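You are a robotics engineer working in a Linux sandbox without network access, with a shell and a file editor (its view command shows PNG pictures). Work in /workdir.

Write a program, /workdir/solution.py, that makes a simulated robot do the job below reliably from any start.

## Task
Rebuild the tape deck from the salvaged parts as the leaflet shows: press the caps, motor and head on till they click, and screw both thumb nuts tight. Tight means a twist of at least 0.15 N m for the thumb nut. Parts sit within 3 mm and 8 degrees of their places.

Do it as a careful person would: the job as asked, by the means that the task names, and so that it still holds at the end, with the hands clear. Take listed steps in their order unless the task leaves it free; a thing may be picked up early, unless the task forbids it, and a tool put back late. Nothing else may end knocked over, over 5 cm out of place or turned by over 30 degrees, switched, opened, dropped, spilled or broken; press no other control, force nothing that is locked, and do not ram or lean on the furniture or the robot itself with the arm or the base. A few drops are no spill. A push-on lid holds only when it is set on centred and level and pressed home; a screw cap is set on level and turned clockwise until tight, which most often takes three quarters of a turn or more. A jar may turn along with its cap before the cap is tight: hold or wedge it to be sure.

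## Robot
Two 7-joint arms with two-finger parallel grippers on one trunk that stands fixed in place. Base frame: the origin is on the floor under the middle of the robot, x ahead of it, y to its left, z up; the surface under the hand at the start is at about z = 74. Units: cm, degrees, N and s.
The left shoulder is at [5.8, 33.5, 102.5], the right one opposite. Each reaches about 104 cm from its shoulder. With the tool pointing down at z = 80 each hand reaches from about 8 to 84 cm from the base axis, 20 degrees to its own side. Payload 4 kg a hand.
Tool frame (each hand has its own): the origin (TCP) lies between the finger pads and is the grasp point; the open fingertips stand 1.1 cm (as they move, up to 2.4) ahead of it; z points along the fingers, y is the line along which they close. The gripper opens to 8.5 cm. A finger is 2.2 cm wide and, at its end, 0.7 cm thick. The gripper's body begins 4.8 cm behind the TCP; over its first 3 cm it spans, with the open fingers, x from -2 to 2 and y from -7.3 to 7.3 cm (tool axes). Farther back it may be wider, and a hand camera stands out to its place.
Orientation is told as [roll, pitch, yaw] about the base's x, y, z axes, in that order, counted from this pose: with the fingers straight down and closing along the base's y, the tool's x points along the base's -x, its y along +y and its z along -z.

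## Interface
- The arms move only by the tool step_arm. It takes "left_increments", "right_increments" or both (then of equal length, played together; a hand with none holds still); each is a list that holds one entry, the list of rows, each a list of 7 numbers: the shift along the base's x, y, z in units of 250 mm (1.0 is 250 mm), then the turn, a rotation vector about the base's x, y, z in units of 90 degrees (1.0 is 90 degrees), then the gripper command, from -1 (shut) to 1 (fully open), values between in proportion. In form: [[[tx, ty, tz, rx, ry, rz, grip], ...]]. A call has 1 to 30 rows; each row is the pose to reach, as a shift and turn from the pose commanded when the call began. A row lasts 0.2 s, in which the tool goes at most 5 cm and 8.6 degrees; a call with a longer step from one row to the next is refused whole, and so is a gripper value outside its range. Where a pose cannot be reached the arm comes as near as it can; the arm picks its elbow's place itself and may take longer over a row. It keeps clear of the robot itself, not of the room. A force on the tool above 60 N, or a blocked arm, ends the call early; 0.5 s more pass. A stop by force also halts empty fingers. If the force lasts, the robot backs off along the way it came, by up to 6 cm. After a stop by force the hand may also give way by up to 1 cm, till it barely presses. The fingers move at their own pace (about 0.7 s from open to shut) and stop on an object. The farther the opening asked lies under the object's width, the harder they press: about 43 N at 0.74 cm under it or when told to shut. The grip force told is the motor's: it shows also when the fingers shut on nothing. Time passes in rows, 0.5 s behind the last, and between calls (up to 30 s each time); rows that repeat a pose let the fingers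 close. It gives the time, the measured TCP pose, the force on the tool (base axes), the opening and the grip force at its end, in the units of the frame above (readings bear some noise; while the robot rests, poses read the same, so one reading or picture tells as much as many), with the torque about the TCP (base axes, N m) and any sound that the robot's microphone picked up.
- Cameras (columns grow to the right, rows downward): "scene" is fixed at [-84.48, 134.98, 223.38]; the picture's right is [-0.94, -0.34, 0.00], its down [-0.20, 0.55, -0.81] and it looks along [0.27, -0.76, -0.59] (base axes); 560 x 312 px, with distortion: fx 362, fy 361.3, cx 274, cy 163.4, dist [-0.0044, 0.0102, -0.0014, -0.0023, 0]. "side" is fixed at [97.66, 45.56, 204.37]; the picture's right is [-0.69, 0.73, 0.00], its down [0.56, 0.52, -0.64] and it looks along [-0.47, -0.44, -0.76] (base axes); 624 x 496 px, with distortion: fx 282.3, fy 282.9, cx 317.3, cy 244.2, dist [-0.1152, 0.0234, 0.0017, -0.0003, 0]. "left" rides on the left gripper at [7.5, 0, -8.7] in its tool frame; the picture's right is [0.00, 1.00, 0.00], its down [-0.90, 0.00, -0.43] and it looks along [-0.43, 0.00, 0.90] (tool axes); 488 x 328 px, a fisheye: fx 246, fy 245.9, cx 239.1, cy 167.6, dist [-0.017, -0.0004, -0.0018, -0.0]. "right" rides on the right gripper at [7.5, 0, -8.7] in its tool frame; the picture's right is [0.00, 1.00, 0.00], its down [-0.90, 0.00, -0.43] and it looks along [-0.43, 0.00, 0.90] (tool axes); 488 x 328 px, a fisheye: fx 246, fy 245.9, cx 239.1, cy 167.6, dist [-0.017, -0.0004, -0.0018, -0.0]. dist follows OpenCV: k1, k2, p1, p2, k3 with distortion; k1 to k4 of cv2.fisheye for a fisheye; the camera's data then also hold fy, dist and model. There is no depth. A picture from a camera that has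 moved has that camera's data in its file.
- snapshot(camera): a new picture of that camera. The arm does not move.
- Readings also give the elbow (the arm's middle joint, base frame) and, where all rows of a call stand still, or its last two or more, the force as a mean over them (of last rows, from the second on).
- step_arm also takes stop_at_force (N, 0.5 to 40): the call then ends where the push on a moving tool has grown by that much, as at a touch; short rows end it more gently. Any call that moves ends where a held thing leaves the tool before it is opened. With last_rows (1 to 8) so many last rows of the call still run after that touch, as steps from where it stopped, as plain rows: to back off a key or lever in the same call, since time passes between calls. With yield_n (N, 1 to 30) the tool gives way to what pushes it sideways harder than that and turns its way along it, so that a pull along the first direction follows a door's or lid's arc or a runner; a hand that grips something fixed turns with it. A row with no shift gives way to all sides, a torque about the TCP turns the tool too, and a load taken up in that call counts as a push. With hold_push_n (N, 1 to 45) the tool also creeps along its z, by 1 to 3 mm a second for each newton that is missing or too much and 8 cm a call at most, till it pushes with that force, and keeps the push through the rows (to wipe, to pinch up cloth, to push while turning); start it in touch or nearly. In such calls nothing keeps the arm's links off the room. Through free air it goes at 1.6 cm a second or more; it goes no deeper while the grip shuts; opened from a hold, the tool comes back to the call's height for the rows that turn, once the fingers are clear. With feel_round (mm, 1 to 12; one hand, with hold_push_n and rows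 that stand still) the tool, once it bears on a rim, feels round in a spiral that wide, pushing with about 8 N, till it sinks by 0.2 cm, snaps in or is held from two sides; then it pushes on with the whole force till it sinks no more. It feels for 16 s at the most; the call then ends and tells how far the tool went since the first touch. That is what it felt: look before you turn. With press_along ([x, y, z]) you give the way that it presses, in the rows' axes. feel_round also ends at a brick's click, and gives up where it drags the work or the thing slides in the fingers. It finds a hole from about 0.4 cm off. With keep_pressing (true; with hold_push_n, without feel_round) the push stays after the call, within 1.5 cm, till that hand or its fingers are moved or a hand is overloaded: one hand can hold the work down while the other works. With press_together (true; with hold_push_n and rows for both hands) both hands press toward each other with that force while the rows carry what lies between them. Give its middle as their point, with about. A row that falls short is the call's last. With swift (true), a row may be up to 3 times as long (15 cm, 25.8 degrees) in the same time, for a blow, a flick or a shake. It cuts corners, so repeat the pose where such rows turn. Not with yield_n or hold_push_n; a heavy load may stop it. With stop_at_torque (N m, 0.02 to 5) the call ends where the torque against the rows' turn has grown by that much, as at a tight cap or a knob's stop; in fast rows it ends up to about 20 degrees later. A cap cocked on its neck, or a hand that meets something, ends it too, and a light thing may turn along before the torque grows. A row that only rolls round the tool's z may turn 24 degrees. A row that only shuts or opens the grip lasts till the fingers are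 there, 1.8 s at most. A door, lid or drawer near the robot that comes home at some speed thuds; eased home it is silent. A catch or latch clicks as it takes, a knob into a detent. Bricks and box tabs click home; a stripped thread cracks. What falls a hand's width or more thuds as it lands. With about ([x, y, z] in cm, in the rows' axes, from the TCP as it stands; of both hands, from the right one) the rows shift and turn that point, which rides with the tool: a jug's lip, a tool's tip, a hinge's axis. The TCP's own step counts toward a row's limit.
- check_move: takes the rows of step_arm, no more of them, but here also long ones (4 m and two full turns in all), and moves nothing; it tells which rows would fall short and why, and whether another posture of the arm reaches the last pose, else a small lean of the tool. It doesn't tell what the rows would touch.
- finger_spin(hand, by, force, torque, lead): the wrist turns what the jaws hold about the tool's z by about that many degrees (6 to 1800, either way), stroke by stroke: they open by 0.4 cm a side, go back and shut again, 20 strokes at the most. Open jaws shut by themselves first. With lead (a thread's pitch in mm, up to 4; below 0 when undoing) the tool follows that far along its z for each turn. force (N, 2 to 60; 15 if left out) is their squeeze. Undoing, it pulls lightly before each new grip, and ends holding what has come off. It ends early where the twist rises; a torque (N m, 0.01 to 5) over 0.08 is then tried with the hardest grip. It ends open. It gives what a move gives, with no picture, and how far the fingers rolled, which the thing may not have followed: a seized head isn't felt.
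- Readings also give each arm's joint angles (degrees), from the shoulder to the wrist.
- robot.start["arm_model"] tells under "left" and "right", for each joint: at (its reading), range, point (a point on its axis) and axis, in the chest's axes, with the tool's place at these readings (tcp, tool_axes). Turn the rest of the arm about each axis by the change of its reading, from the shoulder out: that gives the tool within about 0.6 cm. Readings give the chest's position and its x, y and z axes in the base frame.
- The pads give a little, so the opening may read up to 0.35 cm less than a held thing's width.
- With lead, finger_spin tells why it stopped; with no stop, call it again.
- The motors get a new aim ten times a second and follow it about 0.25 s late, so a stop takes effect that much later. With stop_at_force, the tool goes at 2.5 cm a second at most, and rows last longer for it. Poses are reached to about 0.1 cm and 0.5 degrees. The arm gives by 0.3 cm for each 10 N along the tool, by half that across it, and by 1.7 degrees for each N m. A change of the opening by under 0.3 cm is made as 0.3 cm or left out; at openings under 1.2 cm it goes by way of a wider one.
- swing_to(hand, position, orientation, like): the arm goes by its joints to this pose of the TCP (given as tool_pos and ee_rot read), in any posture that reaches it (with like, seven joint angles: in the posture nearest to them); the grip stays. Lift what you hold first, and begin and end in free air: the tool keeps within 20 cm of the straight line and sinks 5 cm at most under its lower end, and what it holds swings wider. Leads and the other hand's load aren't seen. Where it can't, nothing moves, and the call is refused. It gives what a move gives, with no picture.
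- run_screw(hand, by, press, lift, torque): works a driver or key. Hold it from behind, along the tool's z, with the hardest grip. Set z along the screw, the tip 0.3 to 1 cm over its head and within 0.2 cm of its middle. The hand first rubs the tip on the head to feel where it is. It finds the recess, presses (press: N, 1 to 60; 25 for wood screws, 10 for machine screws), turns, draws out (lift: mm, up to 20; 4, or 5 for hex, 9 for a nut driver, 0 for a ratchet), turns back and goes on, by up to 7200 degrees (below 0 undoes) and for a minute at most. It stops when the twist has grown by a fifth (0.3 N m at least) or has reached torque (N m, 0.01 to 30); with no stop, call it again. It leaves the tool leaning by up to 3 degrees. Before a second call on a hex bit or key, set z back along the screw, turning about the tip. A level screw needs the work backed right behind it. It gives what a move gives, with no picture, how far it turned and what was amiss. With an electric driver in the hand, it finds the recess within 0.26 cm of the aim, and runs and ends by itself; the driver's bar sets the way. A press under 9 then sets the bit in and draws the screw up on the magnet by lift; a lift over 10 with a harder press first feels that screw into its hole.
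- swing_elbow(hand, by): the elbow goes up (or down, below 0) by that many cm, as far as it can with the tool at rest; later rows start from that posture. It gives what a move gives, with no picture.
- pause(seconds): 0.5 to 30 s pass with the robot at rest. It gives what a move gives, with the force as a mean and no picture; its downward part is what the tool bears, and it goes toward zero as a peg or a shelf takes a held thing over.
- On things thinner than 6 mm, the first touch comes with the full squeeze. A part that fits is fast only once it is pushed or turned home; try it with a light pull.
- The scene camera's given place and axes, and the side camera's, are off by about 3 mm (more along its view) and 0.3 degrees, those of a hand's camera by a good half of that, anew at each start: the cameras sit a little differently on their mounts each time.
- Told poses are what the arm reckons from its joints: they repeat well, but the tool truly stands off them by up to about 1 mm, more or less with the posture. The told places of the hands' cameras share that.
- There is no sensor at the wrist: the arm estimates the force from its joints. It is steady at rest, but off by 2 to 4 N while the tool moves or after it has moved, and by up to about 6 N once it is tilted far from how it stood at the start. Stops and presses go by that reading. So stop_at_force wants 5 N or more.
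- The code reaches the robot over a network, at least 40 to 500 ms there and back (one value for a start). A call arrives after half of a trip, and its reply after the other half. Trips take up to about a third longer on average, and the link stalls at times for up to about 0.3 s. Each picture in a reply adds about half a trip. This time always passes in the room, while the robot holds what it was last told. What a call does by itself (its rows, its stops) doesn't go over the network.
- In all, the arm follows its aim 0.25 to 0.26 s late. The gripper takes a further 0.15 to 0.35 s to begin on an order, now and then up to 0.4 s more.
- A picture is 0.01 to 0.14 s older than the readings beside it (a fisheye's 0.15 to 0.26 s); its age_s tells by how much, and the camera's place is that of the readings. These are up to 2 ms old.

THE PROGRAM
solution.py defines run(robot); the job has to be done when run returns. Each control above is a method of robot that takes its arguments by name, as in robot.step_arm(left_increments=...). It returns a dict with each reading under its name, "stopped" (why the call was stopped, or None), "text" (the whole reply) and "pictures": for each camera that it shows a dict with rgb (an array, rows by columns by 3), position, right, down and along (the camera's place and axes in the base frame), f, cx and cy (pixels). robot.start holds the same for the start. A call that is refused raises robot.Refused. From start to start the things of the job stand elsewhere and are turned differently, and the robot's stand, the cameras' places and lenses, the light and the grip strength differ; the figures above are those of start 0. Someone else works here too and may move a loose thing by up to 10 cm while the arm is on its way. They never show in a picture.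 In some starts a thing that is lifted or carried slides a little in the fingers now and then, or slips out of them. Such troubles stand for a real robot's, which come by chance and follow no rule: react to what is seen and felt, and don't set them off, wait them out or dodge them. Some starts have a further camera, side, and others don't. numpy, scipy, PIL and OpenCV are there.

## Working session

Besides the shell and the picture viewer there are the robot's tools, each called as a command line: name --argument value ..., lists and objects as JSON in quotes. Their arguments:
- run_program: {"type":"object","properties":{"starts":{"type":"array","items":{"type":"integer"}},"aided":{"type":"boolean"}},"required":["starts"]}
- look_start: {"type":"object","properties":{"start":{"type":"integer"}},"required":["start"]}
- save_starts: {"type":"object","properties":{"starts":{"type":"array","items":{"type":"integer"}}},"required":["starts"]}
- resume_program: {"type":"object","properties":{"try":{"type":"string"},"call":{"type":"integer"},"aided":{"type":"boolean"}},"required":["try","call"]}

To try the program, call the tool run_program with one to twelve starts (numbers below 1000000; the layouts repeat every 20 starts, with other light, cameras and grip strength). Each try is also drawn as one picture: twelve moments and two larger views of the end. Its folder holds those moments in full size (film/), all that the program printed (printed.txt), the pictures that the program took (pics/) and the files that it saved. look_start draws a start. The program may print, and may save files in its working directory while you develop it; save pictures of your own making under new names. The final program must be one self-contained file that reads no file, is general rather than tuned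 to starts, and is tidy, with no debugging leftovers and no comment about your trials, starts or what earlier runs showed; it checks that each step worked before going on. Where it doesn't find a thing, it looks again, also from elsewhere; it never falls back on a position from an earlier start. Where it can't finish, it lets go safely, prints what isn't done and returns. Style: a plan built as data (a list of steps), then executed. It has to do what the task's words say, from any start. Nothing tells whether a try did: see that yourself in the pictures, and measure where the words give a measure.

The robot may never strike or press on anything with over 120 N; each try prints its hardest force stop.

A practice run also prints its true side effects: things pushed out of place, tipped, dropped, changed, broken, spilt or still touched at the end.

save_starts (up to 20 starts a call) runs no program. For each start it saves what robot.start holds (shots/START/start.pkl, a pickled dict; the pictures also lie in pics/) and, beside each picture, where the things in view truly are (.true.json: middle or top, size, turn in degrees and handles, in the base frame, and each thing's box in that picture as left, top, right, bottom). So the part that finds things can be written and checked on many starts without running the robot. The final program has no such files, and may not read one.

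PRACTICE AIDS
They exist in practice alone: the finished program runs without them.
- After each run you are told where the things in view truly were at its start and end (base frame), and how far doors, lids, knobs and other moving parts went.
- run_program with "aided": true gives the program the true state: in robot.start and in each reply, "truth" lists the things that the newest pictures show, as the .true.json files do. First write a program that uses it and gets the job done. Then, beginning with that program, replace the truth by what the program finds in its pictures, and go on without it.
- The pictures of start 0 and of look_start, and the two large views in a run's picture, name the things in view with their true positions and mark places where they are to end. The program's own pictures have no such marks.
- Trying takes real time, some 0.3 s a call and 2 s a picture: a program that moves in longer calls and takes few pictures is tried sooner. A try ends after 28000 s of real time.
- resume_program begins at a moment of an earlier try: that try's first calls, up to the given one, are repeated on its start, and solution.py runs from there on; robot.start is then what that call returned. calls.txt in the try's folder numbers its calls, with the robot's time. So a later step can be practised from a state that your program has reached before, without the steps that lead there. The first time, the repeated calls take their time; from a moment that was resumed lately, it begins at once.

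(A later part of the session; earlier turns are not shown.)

```bash
cd /workdir && cat src/p4_arm.py src/p5_bench.py
```

```text
# ---------------------------------------------------------------- the arms

DOWN = np.diag([-1., 1., -1.])
WIDE = 8.5


class Setback(Exception):
    """Something did not work; the step is tried afresh."""


class Stuck(Exception):
    """The job cannot go on."""


def attitude(yaw, tilt=0.):
    """The tool's axes; a positive tilt lays the hand back with its camera uppermost."""
    return turn(UP, yaw) @ turn(Y, tilt) @ DOWN


def backed(tool, by):
    return tool.shifted(-tool.rot[:, 2] * by)


def rotation(start, end):
    """The rotation vector, in degrees, from one set of axes to another."""
    return Rotation.from_matrix(end @ start.T).as_rotvec(degrees=True)


def angle(start, end):
    return np.degrees(np.arccos(np.clip(((start * end).sum() - 1) / 2, -1, 1)))


def line(start, end, stride=3.):
    """Evenly spaced poses after `start` up to `end`."""
    shift, spin = end.pos - start.pos, rotation(start.rot, end.rot)
    count = int(np.ceil(max(np.linalg.norm(shift) / stride, np.linalg.norm(spin) / 6, 1)))
    return [Pose(start.pos + shift * share, turn(spin, share) @ start.rot)
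            for share in np.arange(1, count + 1) / count]


class Chain:
    """An arm's joints: where they put the tool, and which angles a pose or a path needs."""

    def __init__(self, model, chest):
        self.zero, self.limits = np.array(model['at']), np.array(model['range'], float)
        self.limits[3, 0] = 12                      # a straighter elbow moves badly
        self.points, self.axes = chest(model['point']), np.array(model['axis']) @ chest.rot.T
        self.axes /= np.linalg.norm(self.axes, axis=1)[:, None]
        self.tool = chest @ Pose(np.array(model['tcp']), np.array(model['tool_axes']).T)
        self.hand = np.linalg.norm(self.tool.pos - self.points[5])

    def forward(self, angles):
        """The tool's pose, and a point and the axis of each joint."""
        link, points, axes = Pose(np.zeros(3)), [], []
        for point, axis, change in zip(self.points, self.axes, angles - self.zero):
            points.append(link(point))
            axes.append(link.rot @ axis)
            rot = turn(axis, change)
            link = link @ Pose(point - rot @ point, rot)
        return link @ self.tool, np.array(points), np.array(axes)

    def wrist(self, tool):
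        """The wrist's place relative to the shoulder."""
        return backed(tool, self.hand).pos - self.points[1]

    def slack(self, angles):
        return min((angles - self.limits[:, 0]).min(), (self.limits[:, 1] - angles).min())

    def solve(self, angles, goal, free=np.ones(7)):
        for _ in range(25):
            tool, points, axes = self.forward(angles)
            error = np.r_[goal.pos - tool.pos, 30 * np.radians(rotation(tool.rot, goal.rot))]
            if np.linalg.norm(error) < .15:
                return angles
            slopes = np.c_[np.cross(axes, tool.pos - points), 30 * axes].T * free
            change = np.degrees(slopes.T @ np.linalg.solve(slopes @ slopes.T + np.eye(6), error))
            angles = angles + change / max(1, np.abs(change).max() / 25)
        return None

    def posture(self, goal):
        """The angles that reach a pose with the elbow straight up, or None."""
        wrist = self.wrist(goal)
        if not 25 < np.linalg.norm(wrist) < 73.5:
            return None
        angles = np.array([bearing(wrist) * self.axes[0, 2], 35, 0, 75, 0, 70, 0])
        tool, _, axes = self.forward(angles)
        angles[6] = np.degrees(np.arctan2(np.cross(tool.rot[:, 1], goal.rot[:, 1]) @ axes[6],
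                                          tool.rot[:, 1] @ goal.rot[:, 1]))
        angles = self.solve(angles, goal, free=np.arange(7) != 2)
        return wrap(angles) if angles is not None and self.slack(wrap(angles)) > 3 else None

    def trace(self, angles, path):
        """The postures that the arm takes along a path of rows, or None where it would fall short."""
        postures = [angles]
        for pose in path:
            angles = self.solve(angles, pose)
            if angles is None or self.slack(angles) < 2 or np.abs(angles - postures[-1]).max() > 25:
                return None
            postures.append(angles)
        return postures


class Arm:
    """One hand's controls and readings, in the frame that both hands share."""

    def __init__(self, robot, name):
        self.robot, self.name, self.side = robot, name, 1 if name == 'left' else -1
        self.reply = start = robot.start
        chest = Pose(np.array(start['chest position']), np.array(start['chest axes']).T)
        self.chain = Chain(start['arm_model'][name], chest)
        self.camera = Camera(start['pictures'][name])
        self.offset = np.zeros(3)           # from this arm's readings to the shared frame
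        self.asked = WIDE
        self.load = None                    # the part in the jaws, with its pose in the tool frame
        self.parked = self.clicked = False

    def reading(self, what):
        return np.array(self.reply[f'{self.name}_{what}'], float)

    @property
    def tool(self):
        rot = Rotation.from_euler('xyz', self.reading('ee_rot'), degrees=True).as_matrix() @ DOWN
        return Pose(self.reading('tool_pos') + self.offset, rot)

    @property
    def angles(self):
        return self.reading('joint angles')

    @property
    def opening(self):
        return float(self.reading('width'))

    def view(self, picture):
        return View(self.camera, picture, self.offset, self.tool, self.opening)

    def look(self):
        return self.view(self.robot.snapshot(camera=self.name)['pictures'][self.name])

    def command(self, control, **arguments):
        """Calls a control; gives why it stopped, if it did."""
        try:
            self.reply = getattr(self.robot, control)(**arguments)
        except self.robot.Refused as refusal:
            raise Setback(f'a move was refused ({refusal})') from None
        self.clicked |= any(sound in str(self.reply.get('heard')) for sound in ('snap', 'click'))
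        if self.load and self.opening < .5:
            raise Setback('it slipped out of the fingers')
        return self.reply['stopped'] or ''

    def follow(self, path, **options):
        """Plays poses as rows; gives whether a touch that was asked for ended them."""
        base = self.tool
        while path:
            poses, path = path[:26], path[26:]
            rows = [[*(pose.pos - base.pos) / 25, *rotation(base.rot, pose.rot) / 90, 2 * self.asked / WIDE - 1]
                    for pose in poses]
            stopped = self.command('step_arm', **{f'{self.name}_increments': [np.array(rows).tolist()]}, **options)
            if stopped and options and 'left the tool' not in stopped:
                return True
            if stopped:
                raise Setback(stopped)
            base = poses[-1]
        return False

    def go(self, goal, stride=3., within=.3):
        """Goes straight to a pose, and takes out what error is left beyond `within`."""
        for _ in range(4):
            self.follow(line(self.tool, goal, stride) + [goal])
            error = np.r_[(self.tool.pos - goal.pos) * (1, 1, .5), angle(self.tool.rot, goal.rot) / 8]
            if np.linalg.norm(error) < within:
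                return
        if np.linalg.norm(error) > .5:
            raise Setback('the arm fell short')

    def feel(self, goal, force, stride=.2):
        """Goes slowly toward a pose; gives whether something stopped the hand on the way."""
        return self.follow(line(self.tool, goal, stride) + [goal], stop_at_force=force)

    def push(self, force, rows=8, **options):
        self.follow([self.tool] * rows, hold_push_n=force, **options)

    def grip(self, opening):
        if abs(opening - self.asked) > .05:
            self.asked = float(np.clip(opening, 0, WIDE))
            self.follow([self.tool] * 2)

    def swing(self, goal, angles):
        stopped = self.command(
            'swing_to', hand=self.name, position=(goal.pos - self.offset).tolist(), like=angles.tolist(),
            orientation=Rotation.from_matrix(goal.rot @ DOWN).as_euler('xyz', degrees=True).tolist())
        if stopped:
            raise Setback(stopped)


# ---------------------------------------------------------------- what is where

class Bench:
    """The bench's map, the chassis with what has been fitted, and the loose parts."""
    TALL = 27.          # nothing is taken to stand higher above the bench
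    RANGE = 67.         # parts are sought this far round the chassis
    LOW = 10.2          # a hand this high clears the chassis and all parts

    def __init__(self):
        self.level = 74.
        self.map = BenchMap()
        self.deck = None
        self.fixed = []                     # solids of the chassis and its fitted parts
        self.cradle = []
        self.parts = []
        self.wanted = [step.kind for step in PLAN]
        self.fallen = []                    # kinds that may lie any way up
        self.lost = {}                      # where a part of each kind was last missed

    def of_kind(self, kind):
        return [part for part in self.parts if part.kind is kind]

    def solids(self, but=None):
        loose = [solid for part in self.parts if part is not but for solid in part.solids]
        return [solid for solid in self.fixed + self.cradle + loose if solid.side != 'hole']

    def gaps(self, tools, shape, solids):
        """For each tool pose, how far a shape that rides on it keeps from everything, up to 1 cm."""
        points = np.array([tool(shape) for tool in tools])
        height = points[..., 2] - self.level
        tall = np.maximum(self.map.at(self.map.room, points), height - self.TALL) - 1
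        gaps = np.minimum(np.minimum(height, tall), 1.)
        low = height < self.LOW
        if low.any():
            points, nearest = points[low], gaps[low]
            least, most = points.min(0), points.max(0)
            for solid in solids:
                reach = np.abs(solid.pose.rot) @ solid.half + 1
                if (solid.pose.pos + reach > least).all() and (solid.pose.pos - reach < most).all():
                    near = points[:, 2] < solid.pose.pos[2] + reach[2]
                    nearest[near] = np.minimum(nearest[near], solid.distance(points[near]))
            gaps[low] = nearest
        return gaps.min(-1)

    def lifted(self, tool, shape):
        """The pose, raised till the shape is above all low things."""
        return tool.shifted(UP * max(self.level + self.LOW - tool(shape)[:, 2].min(), 0))

    def free_spots(self, part):
        """Places on the bare bench, each with the room that the part would have there."""
        spots = (lattice(30, 50, 2.5) + (*self.deck.pos[:2], self.level)).reshape(-1, 3)
        room = np.min([solid.distance(spots + .7 * UP) for solid in self.solids(but=part)]
                      + [self.map.at(self.map.inland, spots) - 2], axis=0)
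        room -= np.hypot(*part.kind.solids[0].half[:2]) if part.kind is BRACE else part.kind.radius
        return spots[room > 2], room[room > 2]

    def open_ground(self, view):
        """The pixels of a view that look down on the bench, past the chassis and all tall things."""
        every = np.s_[:, :]
        usable = view.clear & (view.rays()[..., 2] < -.45) & ~grow(view.outline(self.fixed), 2)
        for height in np.arange(4, min(self.TALL, view.eye[2] - self.level), 4):
            usable &= self.map.at(self.map.room, view.on_level(every, self.level + height)) > 0
        ground = view.on_level(every, self.level)
        return (usable & (self.map.at(self.map.inland, ground) > .3)
                & (np.linalg.norm(ground - self.deck.pos, axis=-1) < self.RANGE))

    def observe(self, view, afresh=None):
        """Brings the list of loose parts up to date with a view."""
        usable, trusted = self.open_ground(view), []
        for part in list(self.parts):
            mask = view.outline(part.solids)
            shown = (mask & usable).sum() / max(mask.sum(), 1)
            distance = np.linalg.norm(part.middle - view.eye) / max(shown, .1) ** 2
            if shown > .4 and view.bare[mask & usable].mean() > .7:
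                self.parts.remove(part)
                self.lost[part.kind.name] = part.middle
            elif part is not afresh and distance > min(.8 * part.seen_from, 50):
                trusted.append(part)
        if BRACE in self.wanted and not any(part.kind is BRACE for part in trusted):
            self.find_brace(view, usable)
        known = [solid for part in trusted + self.of_kind(BRACE) if part in self.parts for solid in part.solids]
        self.explain_blobs(view, usable & ~grow(view.outline(known + self.cradle), 3))

    def find_brace(self, view, usable):
        on_cradle = self.level - CRADLE[0].corners()[:, 2].min()
        brace = find_brace(view, usable, [on_cradle, self.level] if self.cradle else [on_cradle])
        if brace:
            self.parts = [part for part in self.parts if part.kind is not BRACE
                          and brace.solids[0].distance(part.middle) > 1.5] + [brace]
            if not self.cradle or apart(brace.middle, self.cradle[-1].pose.pos) < 1.5:
                self.cradle = placed(CRADLE, brace.pose)

    def explain_blobs(self, view, usable):
        kinds = [kind for kind in KINDS if kind in self.wanted and kind is not BRACE]
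        stuff = shrink(grow(usable & ~view.bare, 1), 1)
        for _ in range(30):
            depth = cv2.distanceTransform((stuff & usable).astype(np.uint8), cv2.DIST_L2, 3)
            pixel = peak(blur(depth, 1))
            centre = view.on_level(pixel, self.level + 1)
            radius = depth[pixel] * np.linalg.norm(centre - view.eye) / view.camera.focal[0]
            if depth[pixel] < 2.5:
                break
            stuff &= cv2.circle(np.ones_like(depth), (int(pixel[1]), int(pixel[0])), int(1.5 * depth[pixel]), 0, -1) > 0
            if radius < .4:
                continue
            part = identify(view, usable, centre, self.level, kinds, self.fallen)
            if part:
                usable = usable & ~grow(view.outline(part.solids), 3)
            else:
                thing = Kind('thing', (disc(radius, 0, 2.4),), (), 2.4)
                part = Part(thing, Pose(np.array([*centre[:2], self.level])))
            same = [old for old in self.parts if old.kind is not BRACE
                    and apart(old.middle, part.middle) < .8 * (old.kind.radius + part.kind.radius)]
            if part.kind.grips or not any(old.kind.grips for old in same):
                self.parts = [old for old in self.parts if old not in same] + [part]
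```

```bash
cd /workdir && cat src/p6_plan.py src/p7_hands.py
```

```text
# ---------------------------------------------------------------- planning a move of a part

class Grasp(NamedTuple):
    arm: Arm
    tool: Pose
    width: float
    opening: float

    @property
    def stand_off(self):
        """From where the hand looks at the part before it goes in."""
        return backed(self.tool, 6)


class Hop(NamedTuple):
    """A part's way from where it lies to its seat or, if not final, to a better place on the bench."""
    grasp: Grasp
    route: list
    put: Pose
    final: bool


RELEASE = .9            # how much wider than a part the jaws open to let go of it


def cheapest_first(options, surcharge):
    """Yields (cost, option) by rising cost; the surcharge, None to refuse, is worked out on demand."""
    heap = [(cost, number, False, option) for number, (cost, option) in enumerate(options)]
    heapify(heap)
    while heap:
        cost, number, priced, option = heappop(heap)
        if priced:
            yield cost, option
        elif (extra := surcharge(option)) is not None:
            heappush(heap, (cost + extra, number, True, option))


def strain(arm, tool):
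    """The cost of an arm's posture at a pose, or None if it is out of reach."""
    angles = arm.chain.posture(tool) if arm.side * tool.pos[1] > -24 else None
    if angles is None:
        return None
    return max(0, 30 - arm.chain.slack(angles)) / 30 + max(0, 10 - arm.side * tool.pos[1]) / 60


def load_skin(kind, held):
    return held(np.concatenate([solid.skin(.6) for solid in kind.solids]))


class Planner:
    def __init__(self, arms, bench):
        self.arms, self.bench = arms, bench

    def tightness(self, tool, shape, solids):
        """The cost of the hand's nearness to things on its way in to a pose, or None if it would touch."""
        if self.bench.gaps([tool], shape, solids)[0] < .16:
            return None
        gap = self.bench.gaps([backed(tool, by) for by in (.6, 2.5, 5)], shape, solids).min()
        return 2 * max(0, .7 - gap) if gap > .25 else None

    def grasps(self, part, arms, tilts):
        """Yields (cost, grasp), the best for each attitude of each hand."""
        kind, options, strains, given = part.kind, [], {}, set()
        heading = bearing(part.pose.rot[:, 1]) - 90
        yaws = heading + np.arange(0, 360, kind.symmetry if part.lean % 180 < 1 else 180)
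        for (width, low, high), yaw, tilt in product(kind.grips, yaws, tilts):
            rot, middle = attitude(yaw, tilt), part.pose(UP * (low + high) / 2)
            axis = np.linspace(low - high, high - low, 21)[:, None] / 2 * (part.pose.rot[:, 2] @ rot)
            deepest = (high - low) / 2 - .25 if tilt == 0 and part.lean < 1 else 1.
            for over, slide in product(deepest - .25 * np.arange(6), (0, -.35, .35, -.7, .7)):
                covered = (high - low) * np.mean((np.abs(axis[:, 0] - slide) < 1) & (axis[:, 2] < over - .1))
                if covered < .42:
                    continue
                tool = Pose(middle + rot @ (slide, 0, over - fingertip(width)), rot)
                cost = abs(tilt) / 45 + 1.5 * abs(slide) + max(0, 1.5 - covered) + (deepest - over) / 5
                for arm, spare in product(arms, (1.5, .9)):
                    effort = .3 if arm.parked else angle(arm.tool.rot, rot) / 500
                    options.append((cost + effort + (1.5 - spare) / 2,
                                    ((arm.name, yaw, tilt), Grasp(arm, tool, width, width + spare))))
        others = self.bench.solids(but=part)

        def surcharge(option):
            key, grasp = option
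            if key not in strains:
                above = self.bench.lifted(grasp.stand_off, hand_skin(grasp.opening))
                strains[key] = None if strain(grasp.arm, above) is None else strain(grasp.arm, grasp.tool)
            if key in given or strains[key] is None:
                return None
            flanges = [solid for solid in part.solids if solid.half[1] > grasp.width / 2 + .1]
            tightness = self.tightness(grasp.tool, hand_skin(grasp.width, grasp.opening), others + flanges)
            return None if tightness is None else tightness + strains[key]

        for cost, (key, grasp) in cheapest_first(options, surcharge):
            if key not in given:
                given.add(key)
                yield cost, grasp

    def puts(self, part, grasp, options):
        """Yields (cost, tool pose) for those of the options where the hand can let go."""
        others, shape = self.bench.solids(but=part), hand_skin(grasp.width, grasp.width + RELEASE)

        def surcharge(tool):
            cost = strain(grasp.arm, tool)
            if cost is None or strain(grasp.arm, self.bench.lifted(backed(tool, 4), shape)) is None:
                return None
            tightness = self.tightness(tool, shape, others)
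            return None if tightness is None else cost + tightness

        return cheapest_first([(cost + angle(grasp.tool.rot, tool.rot) / 250, tool) for cost, tool in options],
                              surcharge)

    def route(self, part, grasp, above):
        """The lowest clear way up, across and down to a pose above the put, or None."""
        shape = np.r_[hand_skin(grasp.width), load_skin(part.kind, grasp.tool.inverse() @ part.pose)]
        others, chain = self.bench.solids(but=part), grasp.arm.chain
        needed = min(.9, *self.bench.gaps([end.shifted(12 * UP) for end in (grasp.tool, above)], shape, others)) - .05
        for height in max(grasp.tool.pos[2] + 2, above.pos[2]) + np.array([0, 1.5, 3, 5, 7, 10]):
            start, end = (tool.shifted(UP * (height - tool.pos[2])) for tool in (grasp.tool, above))
            if self.bench.gaps([start] + line(start, end, 1.), shape, others).min() > needed:
                path = line(grasp.tool, start) + line(start, end) + line(end, above)
                return [start, end] if chain.trace(chain.posture(grasp.tool), path) else None
        return None

    def best_hop(self, part, grasps, options, hover, final):
        best, lowest = None, np.inf
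        for cost, grasp in islice(grasps, 40):
            if cost > lowest - .5:
                break
            for more, put in islice(self.puts(part, grasp, options(grasp)), 12):
                if cost + more > lowest:
                    break
                if route := self.route(part, grasp, put.shifted(UP * hover)):
                    best, lowest = Hop(grasp, route, put, final), cost + more
        return best

    def seat_poses(self, step):
        return [self.bench.deck @ Pose(np.array(step.seat, float), turn(UP, spin))
                for spin in range(90, 450, step.kind.symmetry)]

    def seaters(self, step):
        """The arms that reach a step's seat."""
        over = self.seat_poses(step)[0].pos + UP * (step.rim - step.seat[2] + 5)
        return [arm for arm in self.arms if strain(arm, Pose(over, attitude(arm.side * 90))) is not None]

    def final_hop(self, part, step):
        def options(grasp):
            return [(0, seat @ part.pose.inverse() @ grasp.tool) for seat in self.seat_poses(step)]

        grasps = self.grasps(part, self.seaters(step), [0])
        return self.best_hop(part, grasps, options, step.rim - step.seat[2] + .5, True)

    def staging_hop(self, part, step):
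        """A move that stands the part up, or brings it to where a hand can take it to its seat."""
        spots, rooms = self.bench.free_spots(part)
        seat, seaters, places = self.seat_poses(step)[0].pos, self.seaters(step), []
        for spot, room in zip(spots, rooms):
            reached = [arm for arm in self.arms if arm.side * spot[1] > -18
                       and 33 < np.linalg.norm(arm.chain.wrist(Pose(spot + 6 * UP, DOWN))) < 68]
            handy = any(arm in seaters for arm in reached)
            moved = apart(spot, part.middle)
            if reached and self.bench.map.at(self.bench.map.room, spot) > 9 and (part.lean > 1 or handy and moved > 4):
                places.append((moved / 30 + apart(spot, seat) / 60 + max(0, 5 - room) / 4 + 2 * (not handy), spot))
        chosen = []
        for cost, spot in sorted(places, key=lambda place: place[0]):
            if len(chosen) < 30 and all(apart(spot, other) > 4.5 for _, other in chosen):
                chosen.append((cost, spot))

        def options(grasp):
            held = grasp.tool.inverse() @ part.pose
            upright = np.degrees(np.arctan2(held.rot[0, 2], -held.rot[2, 2]))
            tilt = np.clip(upright, -35, 68)
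            lean = abs(upright - tilt)
            if lean > max(20, part.lean - 70):
                return []
            load, middle, found = load_skin(part.kind, held), held(UP * part.kind.length / 2), []
            for yaw in bearing(grasp.tool.rot[:, 1]) - 90 + np.arange(0, 360, 20):
                rot = attitude(yaw, tilt)
                lowest = min((load @ rot[2]).min(), (hand_skin(grasp.width) @ rot[2]).min() - .2)
                drop = (load @ rot[2]).min() - lowest
                offset = -rot @ middle * (1, 1, 0) - lowest * UP
                found += [(cost + 3 * drop + lean / 15, Pose(spot + offset, rot)) for cost, spot in chosen if drop < 1]
            return found

        tilts = [0, 15, 30, 45, -15, -30] if part.lean < 1 else [-30, 60, -25, 65, -35, 55]
        return self.best_hop(part, self.grasps(part, self.arms, tilts), options, 1., False)

    def next_hop(self, part, step):
        return (part.lean < 1 and self.final_hop(part, step)) or self.staging_hop(part, step)


# ---------------------------------------------------------------- moving about and looking

class Rover:
    """Takes the empty hands about, one at a time, and finds things with their cameras."""
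    OVERVIEW = ((50, 2), (50, 28), (66, 40), (50, 52))                      # x and y on a hand's side
    ROUND_DECK = ((90, 0, 9), (90, 0, -1), (0, 4, 6), (180, -4, 6), (-90, 0, 1), (-90, 0, -9))   # yaw, x, y

    def __init__(self, arms, bench):
        self.arms, self.bench = arms, bench

    def travel(self, arm, goal, opening=WIDE):
        for other in self.arms:
            if other is not arm and not other.parked:
                self.park(other)
        arm.parked = False
        self.cross(arm, goal, opening)

    def park(self, arm):
        self.cross(arm, Pose(np.array([36., arm.side * 47, 108.]), attitude(arm.side * 90)), WIDE)
        arm.parked = True

    def cross(self, arm, goal, opening):
        """Up into clear air, across by the joints, and down again."""
        bench, chain, shape = self.bench, arm.chain, hand_skin(arm.asked, opening)
        start, end, solids = bench.lifted(arm.tool, shape), bench.lifted(goal, shape), bench.solids()
        if start.pos[2] > arm.tool.pos[2] + .3:
            arm.go(start)
        arm.grip(opening)
        needed = min(.9, *bench.gaps([start, end], shape, solids)) - .1
        home = Pose(np.array([36., arm.side * 24, 108.]), attitude(arm.side * 90))
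        halfway = Pose((start.pos + end.pos) / 2 + 7 * UP, end.rot)
        ups = [pose.shifted(UP * max(104 - pose.pos[2], 0)) for pose in (start, end)]
        for stops in ([end], [halfway, end], [home, end], [ups[0], home, end], [home, ups[1], end],
                      [ups[0], home, ups[1], end]):
            postures = [chain.posture(stop) for stop in stops]
            if any(angles is None for angles in postures):
                continue
            sweep = [chain.forward(angles)[0] for a, b in zip([arm.angles] + postures, postures)
                     for angles in np.linspace(a, b, int(np.abs((b - a) * (4, 4, 4, 4, 3, 3, 1)).max() / 12) + 2)]
            if (bench.gaps(sweep[1:-1] or [end], shape, solids).min() > needed
                    and min(tool(shape)[:, 2].min() for tool in sweep) > bench.level + bench.LOW - 1.5):
                for stop, angles in zip(stops, postures):
                    arm.swing(stop, angles)
                return arm.go(goal)
        raise Setback('no clear way leads there')

    def is_free(self, arm, tool):
        shape = hand_skin(WIDE)
        return (strain(arm, tool) is not None and strain(arm, self.bench.lifted(tool, shape)) is not None
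                and self.bench.gaps([tool], shape, self.bench.solids())[0] > .8)

    def look_at(self, point, height, yaws=range(0, 360, 30), afresh=None):
        """Looks at a point from about this height, or as nearly so as a hand can; gives the view."""
        options = []
        for arm, yaw, tilt, aside in product(self.arms, yaws, (0, 25), lattice(10, 10, 5).reshape(-1, 3)):
            rot = attitude(yaw, tilt)
            tool = Pose(point + aside - rot @ (.3 * (height - 6), 0, height), rot)
            effort = .3 if arm.parked else angle(arm.tool.rot, rot) / 500
            options.append((effort + tilt / 25 + np.linalg.norm(aside) / 6, (arm, tool)))
        for _, (arm, tool) in cheapest_first(options, lambda way: strain(*way) if self.is_free(*way) else None):
            self.travel(arm, tool)
            view = arm.look()
            self.bench.observe(view, afresh)
            return view
        return None

    def get_bearings(self):
        """Maps the bench from above, finds the chassis, calibrates both hands and lists the parts."""
        bench, views = self.bench, {}
        for arm in self.arms:
            views[arm] = [arm.view(arm.robot.start['pictures'][arm.name])]
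        for arm in self.arms:
            for x, y in self.OVERVIEW:
                self.travel(arm, Pose(np.array([x, arm.side * y, 104.]), attitude(arm.side * 90)))
                views[arm].append(arm.look())
            arm.camera.tint = bench_tint(views[arm], bench.level)
        every = [view for arm in self.arms for view in views[arm]]
        for view in every:
            bench.map.add(view, bench.level)
        bench.deck = find_deck(bench.map, every, bench.level)
        if bench.deck is None:
            raise Setback('the chassis was not found')
        bench.map.settle([BOARD.at(bench.deck)])
        decks = {arm: self.calibrate(arm, views[arm]) for arm in reversed(self.arms)}
        bench.deck = Pose(np.mean([deck.pos for deck in decks.values()], axis=0),
                          Rotation.from_matrix([deck.rot for deck in decks.values()]).mean().as_matrix())
        for arm, deck in decks.items():
            arm.offset = bench.deck.pos - deck.pos
        bench.level = bench.deck.pos[2] - PLATE_HEIGHT
        bench.fixed = placed(CHASSIS, bench.deck)
        for view in sorted(every, key=lambda view: -view.eye[1]):
            bench.observe(view)

    def calibrate(self, arm, overviews):
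        """Looks at the plate from all round and touches it; gives the chassis's pose as this arm has it."""
        deck, views = self.bench.deck, []
        for yaw, x, y in self.ROUND_DECK:
            tool = Pose(deck([x, arm.side * y, 10]), deck.rot @ attitude(arm.side * yaw))
            if self.is_free(arm, tool):
                self.travel(arm, tool)
                views.append(arm.look())
        sightings = [(view, find_marks(view, match_plate(view, deck)[1])) for view in views + overviews]
        deck = calibrate(sightings, deck, .5)
        if deck is None:
            raise Setback('the marks on the plate were not found')
        touch = Pose(deck([-7, 0, fingertip(0)]), deck.rot @ attitude(arm.side * 90))
        self.travel(arm, touch.shifted(1.5 * UP), 0)
        if not arm.feel(touch.shifted(-1.2 * UP), 6, .1):
            raise Setback('the plate was not felt')
        deck = deck.shifted(UP * (arm.tool.pos[2] - touch.pos[2]))
        return calibrate(sightings, deck, .01) or deck

    def hunt(self, kind):
        """Yields (point, height) to look at for a missing kind, the likeliest first."""
        bench = self.bench
        if kind.name in bench.lost:
            for aside in ((0, 0), (0, 9), (0, -9), (-9, 0), (9, 0)):
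                yield np.array([*bench.lost[kind.name][:2] + aside, bench.level]), 17
        for part in sorted(bench.parts, key=lambda part: apart(part.middle, bench.deck.pos)):
            surplus = len(bench.of_kind(part.kind)) > bench.wanted.count(part.kind)
            if surplus and part in bench.parts and part.seen_from > 22 and apart(part.middle, bench.deck.pos) < 60:
                yield part.middle, 8
        for y, x in product((14, 28, 42, 0, -14, -28, -42, -56), (-14, 4, 22)):
            point = np.array([*bench.deck([x, y, 0])[:2], bench.level])
            if bench.map.at(bench.map.inland, point) > 0:
                yield point, 17

    def find(self, kind):
        """The loose parts of a kind; looks for one if none is known."""
        for point, height in self.hunt(kind):
            if self.bench.of_kind(kind):
                break
            self.look_at(point, height)
        return self.bench.of_kind(kind)
```

```bash
cd /workdir && cat src/p8_work.py src/devtail.py src/x_survey.py; cat tmp/dev.py; ls runs tmp
```

```text
# ---------------------------------------------------------------- doing the steps

class Fitter:
    ATTEMPTS = 10
    TWIST = .25         # N m to which a nut is tightened

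    def __init__(self, robot):
        self.arms = [Arm(robot, 'left'), Arm(robot, 'right')]
        self.bench = Bench()
        self.rover = Rover(self.arms, self.bench)
        self.planner = Planner(self.arms, self.bench)
        self.hop = None

    def fit(self, step):
        """Does one step, starting afresh after a setback; gives whether it is done."""
        for _ in range(self.ATTEMPTS):
            try:
                hop = self.fetch(step)
                arm = hop.grasp.arm
                for pose in hop.route:
                    arm.go(pose)
                if not hop.final:
                    self.set_down(arm, hop.put)
                    continue
                self.seat(arm, step, hop.put)
                if step.finish == 'screw':
                    self.screw(arm, step)
                self.release(arm)
                self.press(arm, step)
                self.bench.wanted.remove(step.kind)
                self.bench.fixed = placed(step.kind.solids, self.planner.seat_poses(step)[0]) + self.bench.fixed
                return True
            except Setback as setback:
                print(f'{step.kind.name}: {setback}')
                self.recover()
        return False

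    def inspect(self, view, part):
        """The part as a close view shows it."""
        near = [other for other in self.bench.of_kind(part.kind) if apart(other.middle, part.middle) < 2.5]
        if view is None or not near:
            raise Setback('it is not where it was')
        part = min(near, key=lambda other: apart(other.middle, part.middle))
        part.pose = refine(view, part.kind, part.pose, sliding(part.kind, part.pose), self.bench.solids(but=part))
        part.seen_from = 0
        return part

    def fetch(self, step):
        """Looks closely at a part for the step and takes hold of it; gives the way that it is to go."""
        seat = self.planner.seat_poses(step)[0].pos
        parts = sorted(self.rover.find(step.kind), key=lambda part: apart(part.middle, seat))
        if not parts:
            raise Stuck('it was not found')
        part, looked = parts[0], None
        if part.kind is BRACE:
            across = bearing(part.pose.rot[:, 0]) + np.array([-90, 90])
            part = self.inspect(self.rover.look_at(part.middle, 11, across, part), part)
        for _ in range(4):
            self.hop = self.planner.next_hop(part, step)
            if self.hop is None:
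                raise Setback('no hand can take it')
            grasp, arm = self.hop.grasp, self.hop.grasp.arm
            if (arm is looked and np.linalg.norm(arm.tool.pos - grasp.stand_off.pos) < 2.5
                    and angle(arm.tool.rot, grasp.tool.rot) < 32):
                break
            self.rover.travel(arm, grasp.stand_off, grasp.opening)
            looked = arm
            if part.kind is not BRACE:
                view = arm.look()
                self.bench.observe(view, part)
                part = self.inspect(view, part)
        else:
            raise Setback('it would not stay put')
        self.pick(part, grasp)
        return self.hop

    def pick(self, part, grasp):
        arm = grasp.arm
        arm.grip(grasp.opening)
        arm.go(grasp.stand_off, within=.08)
        if arm.feel(grasp.tool, 9, .5):
            raise Setback('the fingers met something on their way in')
        arm.grip(0)
        if not -.4 < arm.opening - grasp.width < .25:
            raise Setback('the fingers did not close on it')
        self.bench.parts.remove(part)
        self.planned = grasp.tool.inverse() @ part.pose
        arm.load = Part(part.kind, Pose(arm.tool.inverse()(part.pose.pos), self.planned.rot))
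        self.gripped = self.in_hand(arm, arm.look())

    def in_hand(self, arm, view):
        """Where a view shows the held part, in the tool frame."""
        freedoms = [(.04 * axis, np.zeros(3)) for axis in arm.tool.rot.T[:2]]
        return arm.tool.inverse() @ refine(view, arm.load.kind, arm.tool @ arm.load.pose, freedoms)

    def release(self, arm):
        arm.load = None
        arm.grip(max(arm.opening, self.hop.grasp.width + RELEASE))

    def set_down(self, arm, put):
        arm.go(put.shifted(UP))
        arm.look()
        arm.feel(put.shifted(-.1 * UP), 8, .15)
        kind, pose = arm.load.kind, arm.tool @ arm.load.pose
        self.release(arm)
        heading = bearing(pose.rot[:, 1]) - 90
        self.bench.parts.append(Part(kind, resting(kind, pose(UP * kind.length / 2), self.bench.level, heading)))
        arm.go(backed(arm.tool, 4), 1.5)

    def seat(self, arm, step, put):
        """Lowers the held part on to its pin or into its socket."""
        entry, seat = step.rim - step.seat[2], put @ self.planned
        arm.go(put.shifted(UP * (entry + .5)), 1.5)
        view = arm.look()
        carried = self.in_hand(arm, view)
        held = arm.load.pose
        NOTE(f'held {held.pos} gripped {self.gripped.pos - held.pos} carried {carried.pos - held.pos} marks {deck_error(view, self.bench.deck)} w {arm.opening}')
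        held = Pose(np.array([(held.pos[0] + self.gripped.pos[0]) / 2, (self.gripped.pos[1] + carried.pos[1]) / 2, held.pos[2]]), held.rot)
        put = seat.shifted(deck_error(view, self.bench.deck)) @ held.inverse()
        arm.go(put.shifted(UP * (entry + .4)), within=.045)
        force = 20 if step.kind.radius > 2.6 else 8 if step.finish == 'screw' else 12
        arm.clicked = False
        arm.feel(put.shifted(-1.5 * UP), force)
        LOG('seat', step, arm, view, self, put)
        if arm.tool.pos[2] - put.pos[2] > entry - .25:
            arm.push(10, 3, feel_round=4)
            arm.feel(Pose(np.array([*arm.tool.pos[:2], put.pos[2] - 1.5]), arm.tool.rot), force)
            LOG('seat2', step, arm, view, self, put)
        if arm.tool.pos[2] - put.pos[2] > entry - .25:
            raise Setback('it did not go on')

    def screw(self, arm, step):
        arm.load = None
        for _ in range(8):
            stopped = arm.command('finger_spin', hand=arm.name, by=1440, force=15, torque=self.TWIST, lead=1.)
            NOTE(f'spin {stopped} {arm.tool.pos} ' + ' '.join(l for l in arm.reply['text'].split(chr(10)) if not l.startswith(('left_', 'right_', 'chest'))))
            arm.asked = arm.opening
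            if 'torque asked for' in stopped:
                return
        raise Setback('it did not get tight')

    def press(self, arm, step):
        """Presses the seated part with the fingertips and checks by touch that it is home."""
        kind = step.kind
        top = self.bench.deck(step.seat) + UP * (kind.height + fingertip(kind.straddle))
        home = Pose(top, attitude(bearing(arm.tool.rot[:, 1]) - 90))
        arm.go(arm.tool.shifted(UP * (top[2] + 1.2 - arm.tool.pos[2])), 1.5)
        arm.grip(kind.straddle)
        arm.go(home.shifted(UP), within=.08)
        arm.feel(home.shifted(-UP), 7, .12)
        LOG('touch', step, arm, None, self, home)
        for force in (20, 32, 45):
            if arm.clicked if step.finish == 'click' else arm.tool.pos[2] - top[2] < .15:
                break
            arm.push(force)
            LOG(f'press{force}', step, arm, None, self, home)
        proud = arm.tool.pos[2] - top[2]
        arm.go(home.shifted(2 * UP))
        if proud < -.3:
            raise Setback('it is not on its seat')
        if proud > .2:
            raise Setback('it does not go home')

    def recover(self):
        """Gets the hands empty and out into clear air."""
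        for arm in self.arms:
            if arm.parked:
                continue
            if arm.load and arm.opening < .5:
                self.bench.lost[arm.load.kind.name] = arm.tool.pos
                self.bench.fallen.append(arm.load.kind)
                arm.load = None
            if arm.load:
                arm.go(arm.tool.shifted(UP * max(self.hop.route[-1].pos[2] - arm.tool.pos[2], 0)))
                for pose in reversed(self.hop.route):
                    arm.go(pose)
                self.set_down(arm, self.hop.grasp.tool)
            elif arm.tool.pos[2] < self.bench.level + self.bench.LOW:
                if self.hop and arm.asked == 0 and arm.opening > .5:
                    arm.grip(arm.opening + RELEASE)
                arm.go(backed(arm.tool, 3), 1.5)


def run(robot):
    fitter, left = Fitter(robot), list(PLAN)
    try:
        fitter.rover.get_bearings()
        while left and fitter.fit(left[0]):
            left.pop(0)
        for arm in fitter.arms:
            if not arm.parked:
                fitter.rover.park(arm)
    except (Setback, Stuck) as setback:
        print(f'Stopped: {setback}')
    print('Not done: ' + ', '.join(step.kind.name for step in left) if left else 'The tape deck is rebuilt.')


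# ======== DEV ONLY
import pickle, time, traceback
np.set_printoptions(precision=2, suppress=True, linewidth=170)
REC = dict(calls=[], notes=[])
class Spy:
    def __init__(s, r): s.r = r; s.start = r.start; s.Refused = r.Refused; REC['start'] = r.start
    def __getattr__(s, k):
        def f(**kw):
            try: L = getattr(s.r, k)(**kw)
            except s.r.Refused as e:
                print('   REFUSED', len(REC['calls']), k, e); raise
            REC['calls'].append((k, kw, L))
            if k != 'snapshot':
                e = [l[:200] for l in L['text'].split('\n') if not l.startswith(('left_', 'right_', 'chest', 't:', 'stopped in row', 'stops so far', 'heard: snap')) and 'joints allow' not in l]
                if k != 'finger_spin' and (e or L['stopped'] and 'as much as was asked' not in L['stopped']): print('   #', len(REC['calls']), k, L['stopped'], e)
            return L
        return f
def LOG(tag, step, arm, view, F, goal):
    line = f"{len(REC['calls'])} {step.kind.name} {arm.name[0]} {tag} d={arm.tool.pos-goal.pos} F={arm.reading('force')} {'snap' if arm.clicked else ''}"
    REC['notes'].append(dict(line=line, tag=tag, step=PLAN.index(step), n=len(REC['calls']), arm=arm.name, tool=tuple(arm.tool), goal=tuple(goal), held=arm.load and tuple(arm.load.pose)))
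    open('trace.txt', 'a').write(line + '\n')
def NOTE(line): open('trace.txt', 'a').write(f"{len(REC['calls'])}   {line}\n")
_init = Fitter.__init__
def init(self, robot):
    _init(self, robot); REC['F'] = self
Fitter.__init__ = init
_hop = Planner.next_hop
def next_hop(self, part, step):
    t = time.process_time(); h = _hop(self, part, step)
    def ang(T): yaw = bearing(T.rot[:, 1]) - 90; z = turn(UP, -yaw) @ T.rot[:, 2]; return round(wrap(yaw)), round(np.degrees(np.arctan2(-z[0], -z[2])))
    open('trace.txt', 'a').write(f"{len(REC['calls'])} plan {part.kind.name} at {part.middle} lean {part.lean:.0f}: " + (f"{h.grasp.arm.name} {'final' if h.final else 'stage'} pick {ang(h.grasp.tool)} held {h.grasp.tool.inverse()(part.pose.pos)} open {h.grasp.opening:.1f} put {ang(h.put)} {h.put.pos} cruise {h.route[0].pos[2]:.1f}" if h else 'NONE') + f" {time.process_time()-t:.1f}s\n")
    return h
Planner.next_hop = next_hop
_run = run
def run(robot):
    t = time.time()
    try: _run(Spy(robot))
    except Exception: traceback.print_exc()
    F = REC.pop('F'); B = F.bench
    REC.update(deck=B.deck and tuple(B.deck), level=B.level, cams={a.name: (a.camera.mount, a.camera.tint, a.offset) for a in F.arms},
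               parts=[(p.kind.name, p.middle, p.seen_from) for p in B.parts], room=B.map.room.astype(np.float16), inland=B.map.inland.astype(np.float16))
    pickle.dump(REC, open('rec.pkl', 'wb'))
    print('calls', len(REC['calls']), 'pics', sum(c[0] == 'snapshot' for c in REC['calls']), 'cpu', round(time.process_time()), 'real', round(time.time() - t))
def _run(robot):
    F = Fitter(robot); F.rover.get_bearings(); B = F.bench
    print(B.deck.pos, bearing(B.deck.rot[:, 0]), [(a.offset, a.camera.mount) for a in F.arms])
    for k in KINDS:
        if len(B.of_kind(k)) != B.wanted.count(k): print('COUNT', k.name, [(p.middle, round(p.seen_from)) for p in B.of_kind(k)])
    print('things', [(p.middle[:2], round(p.kind.radius, 1)) for p in B.parts if not p.kind.grips])
import sys,pickle,glob,json,time
src=''.join(open(f).read() for f in sorted(glob.glob('/workdir/src/p[0-9]_*.py')))
open('/workdir/tmp/_all.py','w').write(src)
from _all import *
np.set_printoptions(precision=2,suppress=True,linewidth=170)
DOWN=np.diag([-1.,1,-1])
def toolpose(r,h): return Pose(np.array(r[h+'_tool_pos'],float),Rotation.from_euler('xyz',r[h+'_ee_rot'],degrees=True).as_matrix()@DOWN)
def load8(s):
    log,T=pickle.load(open(f'/workdir/runs/008_start{s}/log.pkl','rb')); cams={}; V=[]
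    for tag,h,r,c in log:
        cam=cams.setdefault(h,None) or cams.__setitem__(h,Camera(c)) or cams[h]
        v=View(cam,c,np.zeros(3),toolpose(r,h),r[h+'_width']); v.tag=tag; v.h=h; V.append(v)
    for h,cam in cams.items(): cam.tint=bench_tint([v for v in V if v.h==h and v.tag=='survey'],74)
    return V,T
def save(name,rgb,gain=1): cv2.imwrite('/workdir/tmp/'+name+'.png',np.clip(np.asarray(rgb,float)[:,:,::-1]*gain,0,255).astype(np.uint8))
def grid(ims,n,name='v0',gain=1):
    ims=list(ims)
    while len(ims)%n: ims.append(ims[0]*0)
    save(name,np.vstack([np.hstack(ims[i:i+n]) for i in range(0,len(ims),n)]),gain)
NAME={'idler gear':IDLER,'reel table':REEL,'reel cap':REEL_CAP,'loading motor':MOTOR,'cam gear':CAM,'capstan flywheel':FLYWHEEL,'audio head':HEAD,'pinch roller':PINCH,'guide roller':GUIDE,'lower drum':LOWER_DRUM,'upper drum':UPPER_DRUM,'drum cap':DRUM_CAP,'cross brace':BRACE,'thumb nut':NUT}
def truepose(t):
    k=NAME[t['name']]; R=turn(UP,t['yaw'])@turn(Y,t['tilt']); c=np.array(t['centre'],float)
    if t['tilt']==90 and c[2]<76: c[2]=74+k.radius
    if t['tilt']==0 and t['foot_top_z'][0]==74: c[2]=74+k.length/2
    return k,Pose(c-R[:,2]*k.length/2,R)
def calib8(s):
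    V,T=load8(s); C=np.array([t for t in T if t['name']=='cross brace'][0]['centre'])-[10.5,29,-.8]; D={}
    for h in ('left','right'):
        vs=[v for v in V if v.h==h and (v.tag=='cal' or v.tag=='survey')]
        D[h]=calibrate([(v,find_marks(v,match_plate(v,Pose(C))[1])) for v in vs],Pose(C),.03)
    return V,T,D,C
def overlay(v,solids,centre,half=3.5,size=240,label='',gain=1.4):
    u=v.pixels(centre); r=half*246/np.linalg.norm(centre-v.eye); g=np.linspace(r,-r,size)
    U,W=np.meshgrid(u[0]+g,u[1]+g); U=U.astype(np.float32); W=W.astype(np.float32)
    im=np.clip(cv2.remap(v.rgb,U,W,cv2.INTER_CUBIC)*gain,0,255)
    f=cast(v.eye,cv2.remap(v.rays(),U,W,cv2.INTER_LINEAR),solids); e=(f!=np.roll(f,1,0))|(f!=np.roll(f,1,1)); e&=((np.indices(e.shape)//2).sum(0)%3==0)
    im[e]=(255,0,255); im=np.ascontiguousarray(im.astype(np.uint8)); cv2.putText(im,label,(3,12),0,.42,(255,255,0),1); return im

class Rec:
    """Replay helper: views of a recorded run with the final calibration."""
    def __init__(s,run):
        s.dir=glob.glob(f'/workdir/runs/{run}*')[0]; s.R=R=pickle.load(open(s.dir+'/rec.pkl','rb'))
        class Rb: start=R['start']
        s.arms={h:Arm(Rb,h) for h in ('left','right')}
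        for h,a in s.arms.items(): a.camera.mount,a.camera.tint,a.offset=R['cams'][h]
        s.deck=Pose(*R['deck']); s.level=R['level']; s.views={}
        for h,a in s.arms.items(): v=a.view(R['start']['pictures'][h]); v.h=h; v.truth=R['start'].get('truth'); s.views[-1-(h=='left')]=v
        for n,(k,kw,L) in enumerate(R['calls'],1):
            if k=='snapshot':
                h=kw['camera']; v=s.arms[h].view(L['pictures'][h]); v.h=h; v.truth=L.get('truth'); s.views[n]=v
            elif 'left_tool_pos' in L:
                for a in s.arms.values(): a.reply=L
    def bench(s):
        B=Bench(); B.level=s.level; B.deck=s.deck; B.fixed=placed(CHASSIS,s.deck); B.map.room=s.R['room'].astype(np.float32); B.map.inland=s.R['inland'].astype(np.float32); return B
def calls(r,a,b):
    for n in range(a,b+1):
        k,kw,L=r.R['calls'][n-1]
        if k=='snapshot': print(n,'snap',kw['camera']); continue
        h=kw.get('hand') or ('left' if 'left_increments' in kw else 'right')
        rows=kw.get(h+'_increments',[[]])[0]
        print(n,k[:5],h[0],len(rows),np.array(rows[-1])*[25,25,25,90,90,90,1] if rows else '',{x:y for x,y in kw.items() if x not in ('hand','like',h+'_increments','position','orientation')},'->',np.array(L[h+'_tool_pos']),np.array(L[h+'_ee_rot']),'F',np.array(L[h+'_force']),'w',L[h+'_width'],'q',np.round(L[h+'_joint angles']).astype(int),(L['stopped'] or '')[25:60],L.get('heard',''))
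runs:
002_start1
003_start0
004_start16
005_start16
006_start16
007_start0
007_start13
008_start0
008_start13
008_start15
008_start6
009_start16
010_start16
011_start16
012_start0
013_start1
013_start18
013_start2
013_start3
013_start4
013_start7
014_start0
015_start0
015_start15
015_start16
015_start6

tmp:
_all.py
ba.pkl
ba.py
base.py
cam.py
dev.py
hov.py
leaf.py
o1.py
o2.py
ov.py
parts.py
pins.py
sheet.py
up.py
v.png
v.py
v0.png
v1.png
v2.png
```

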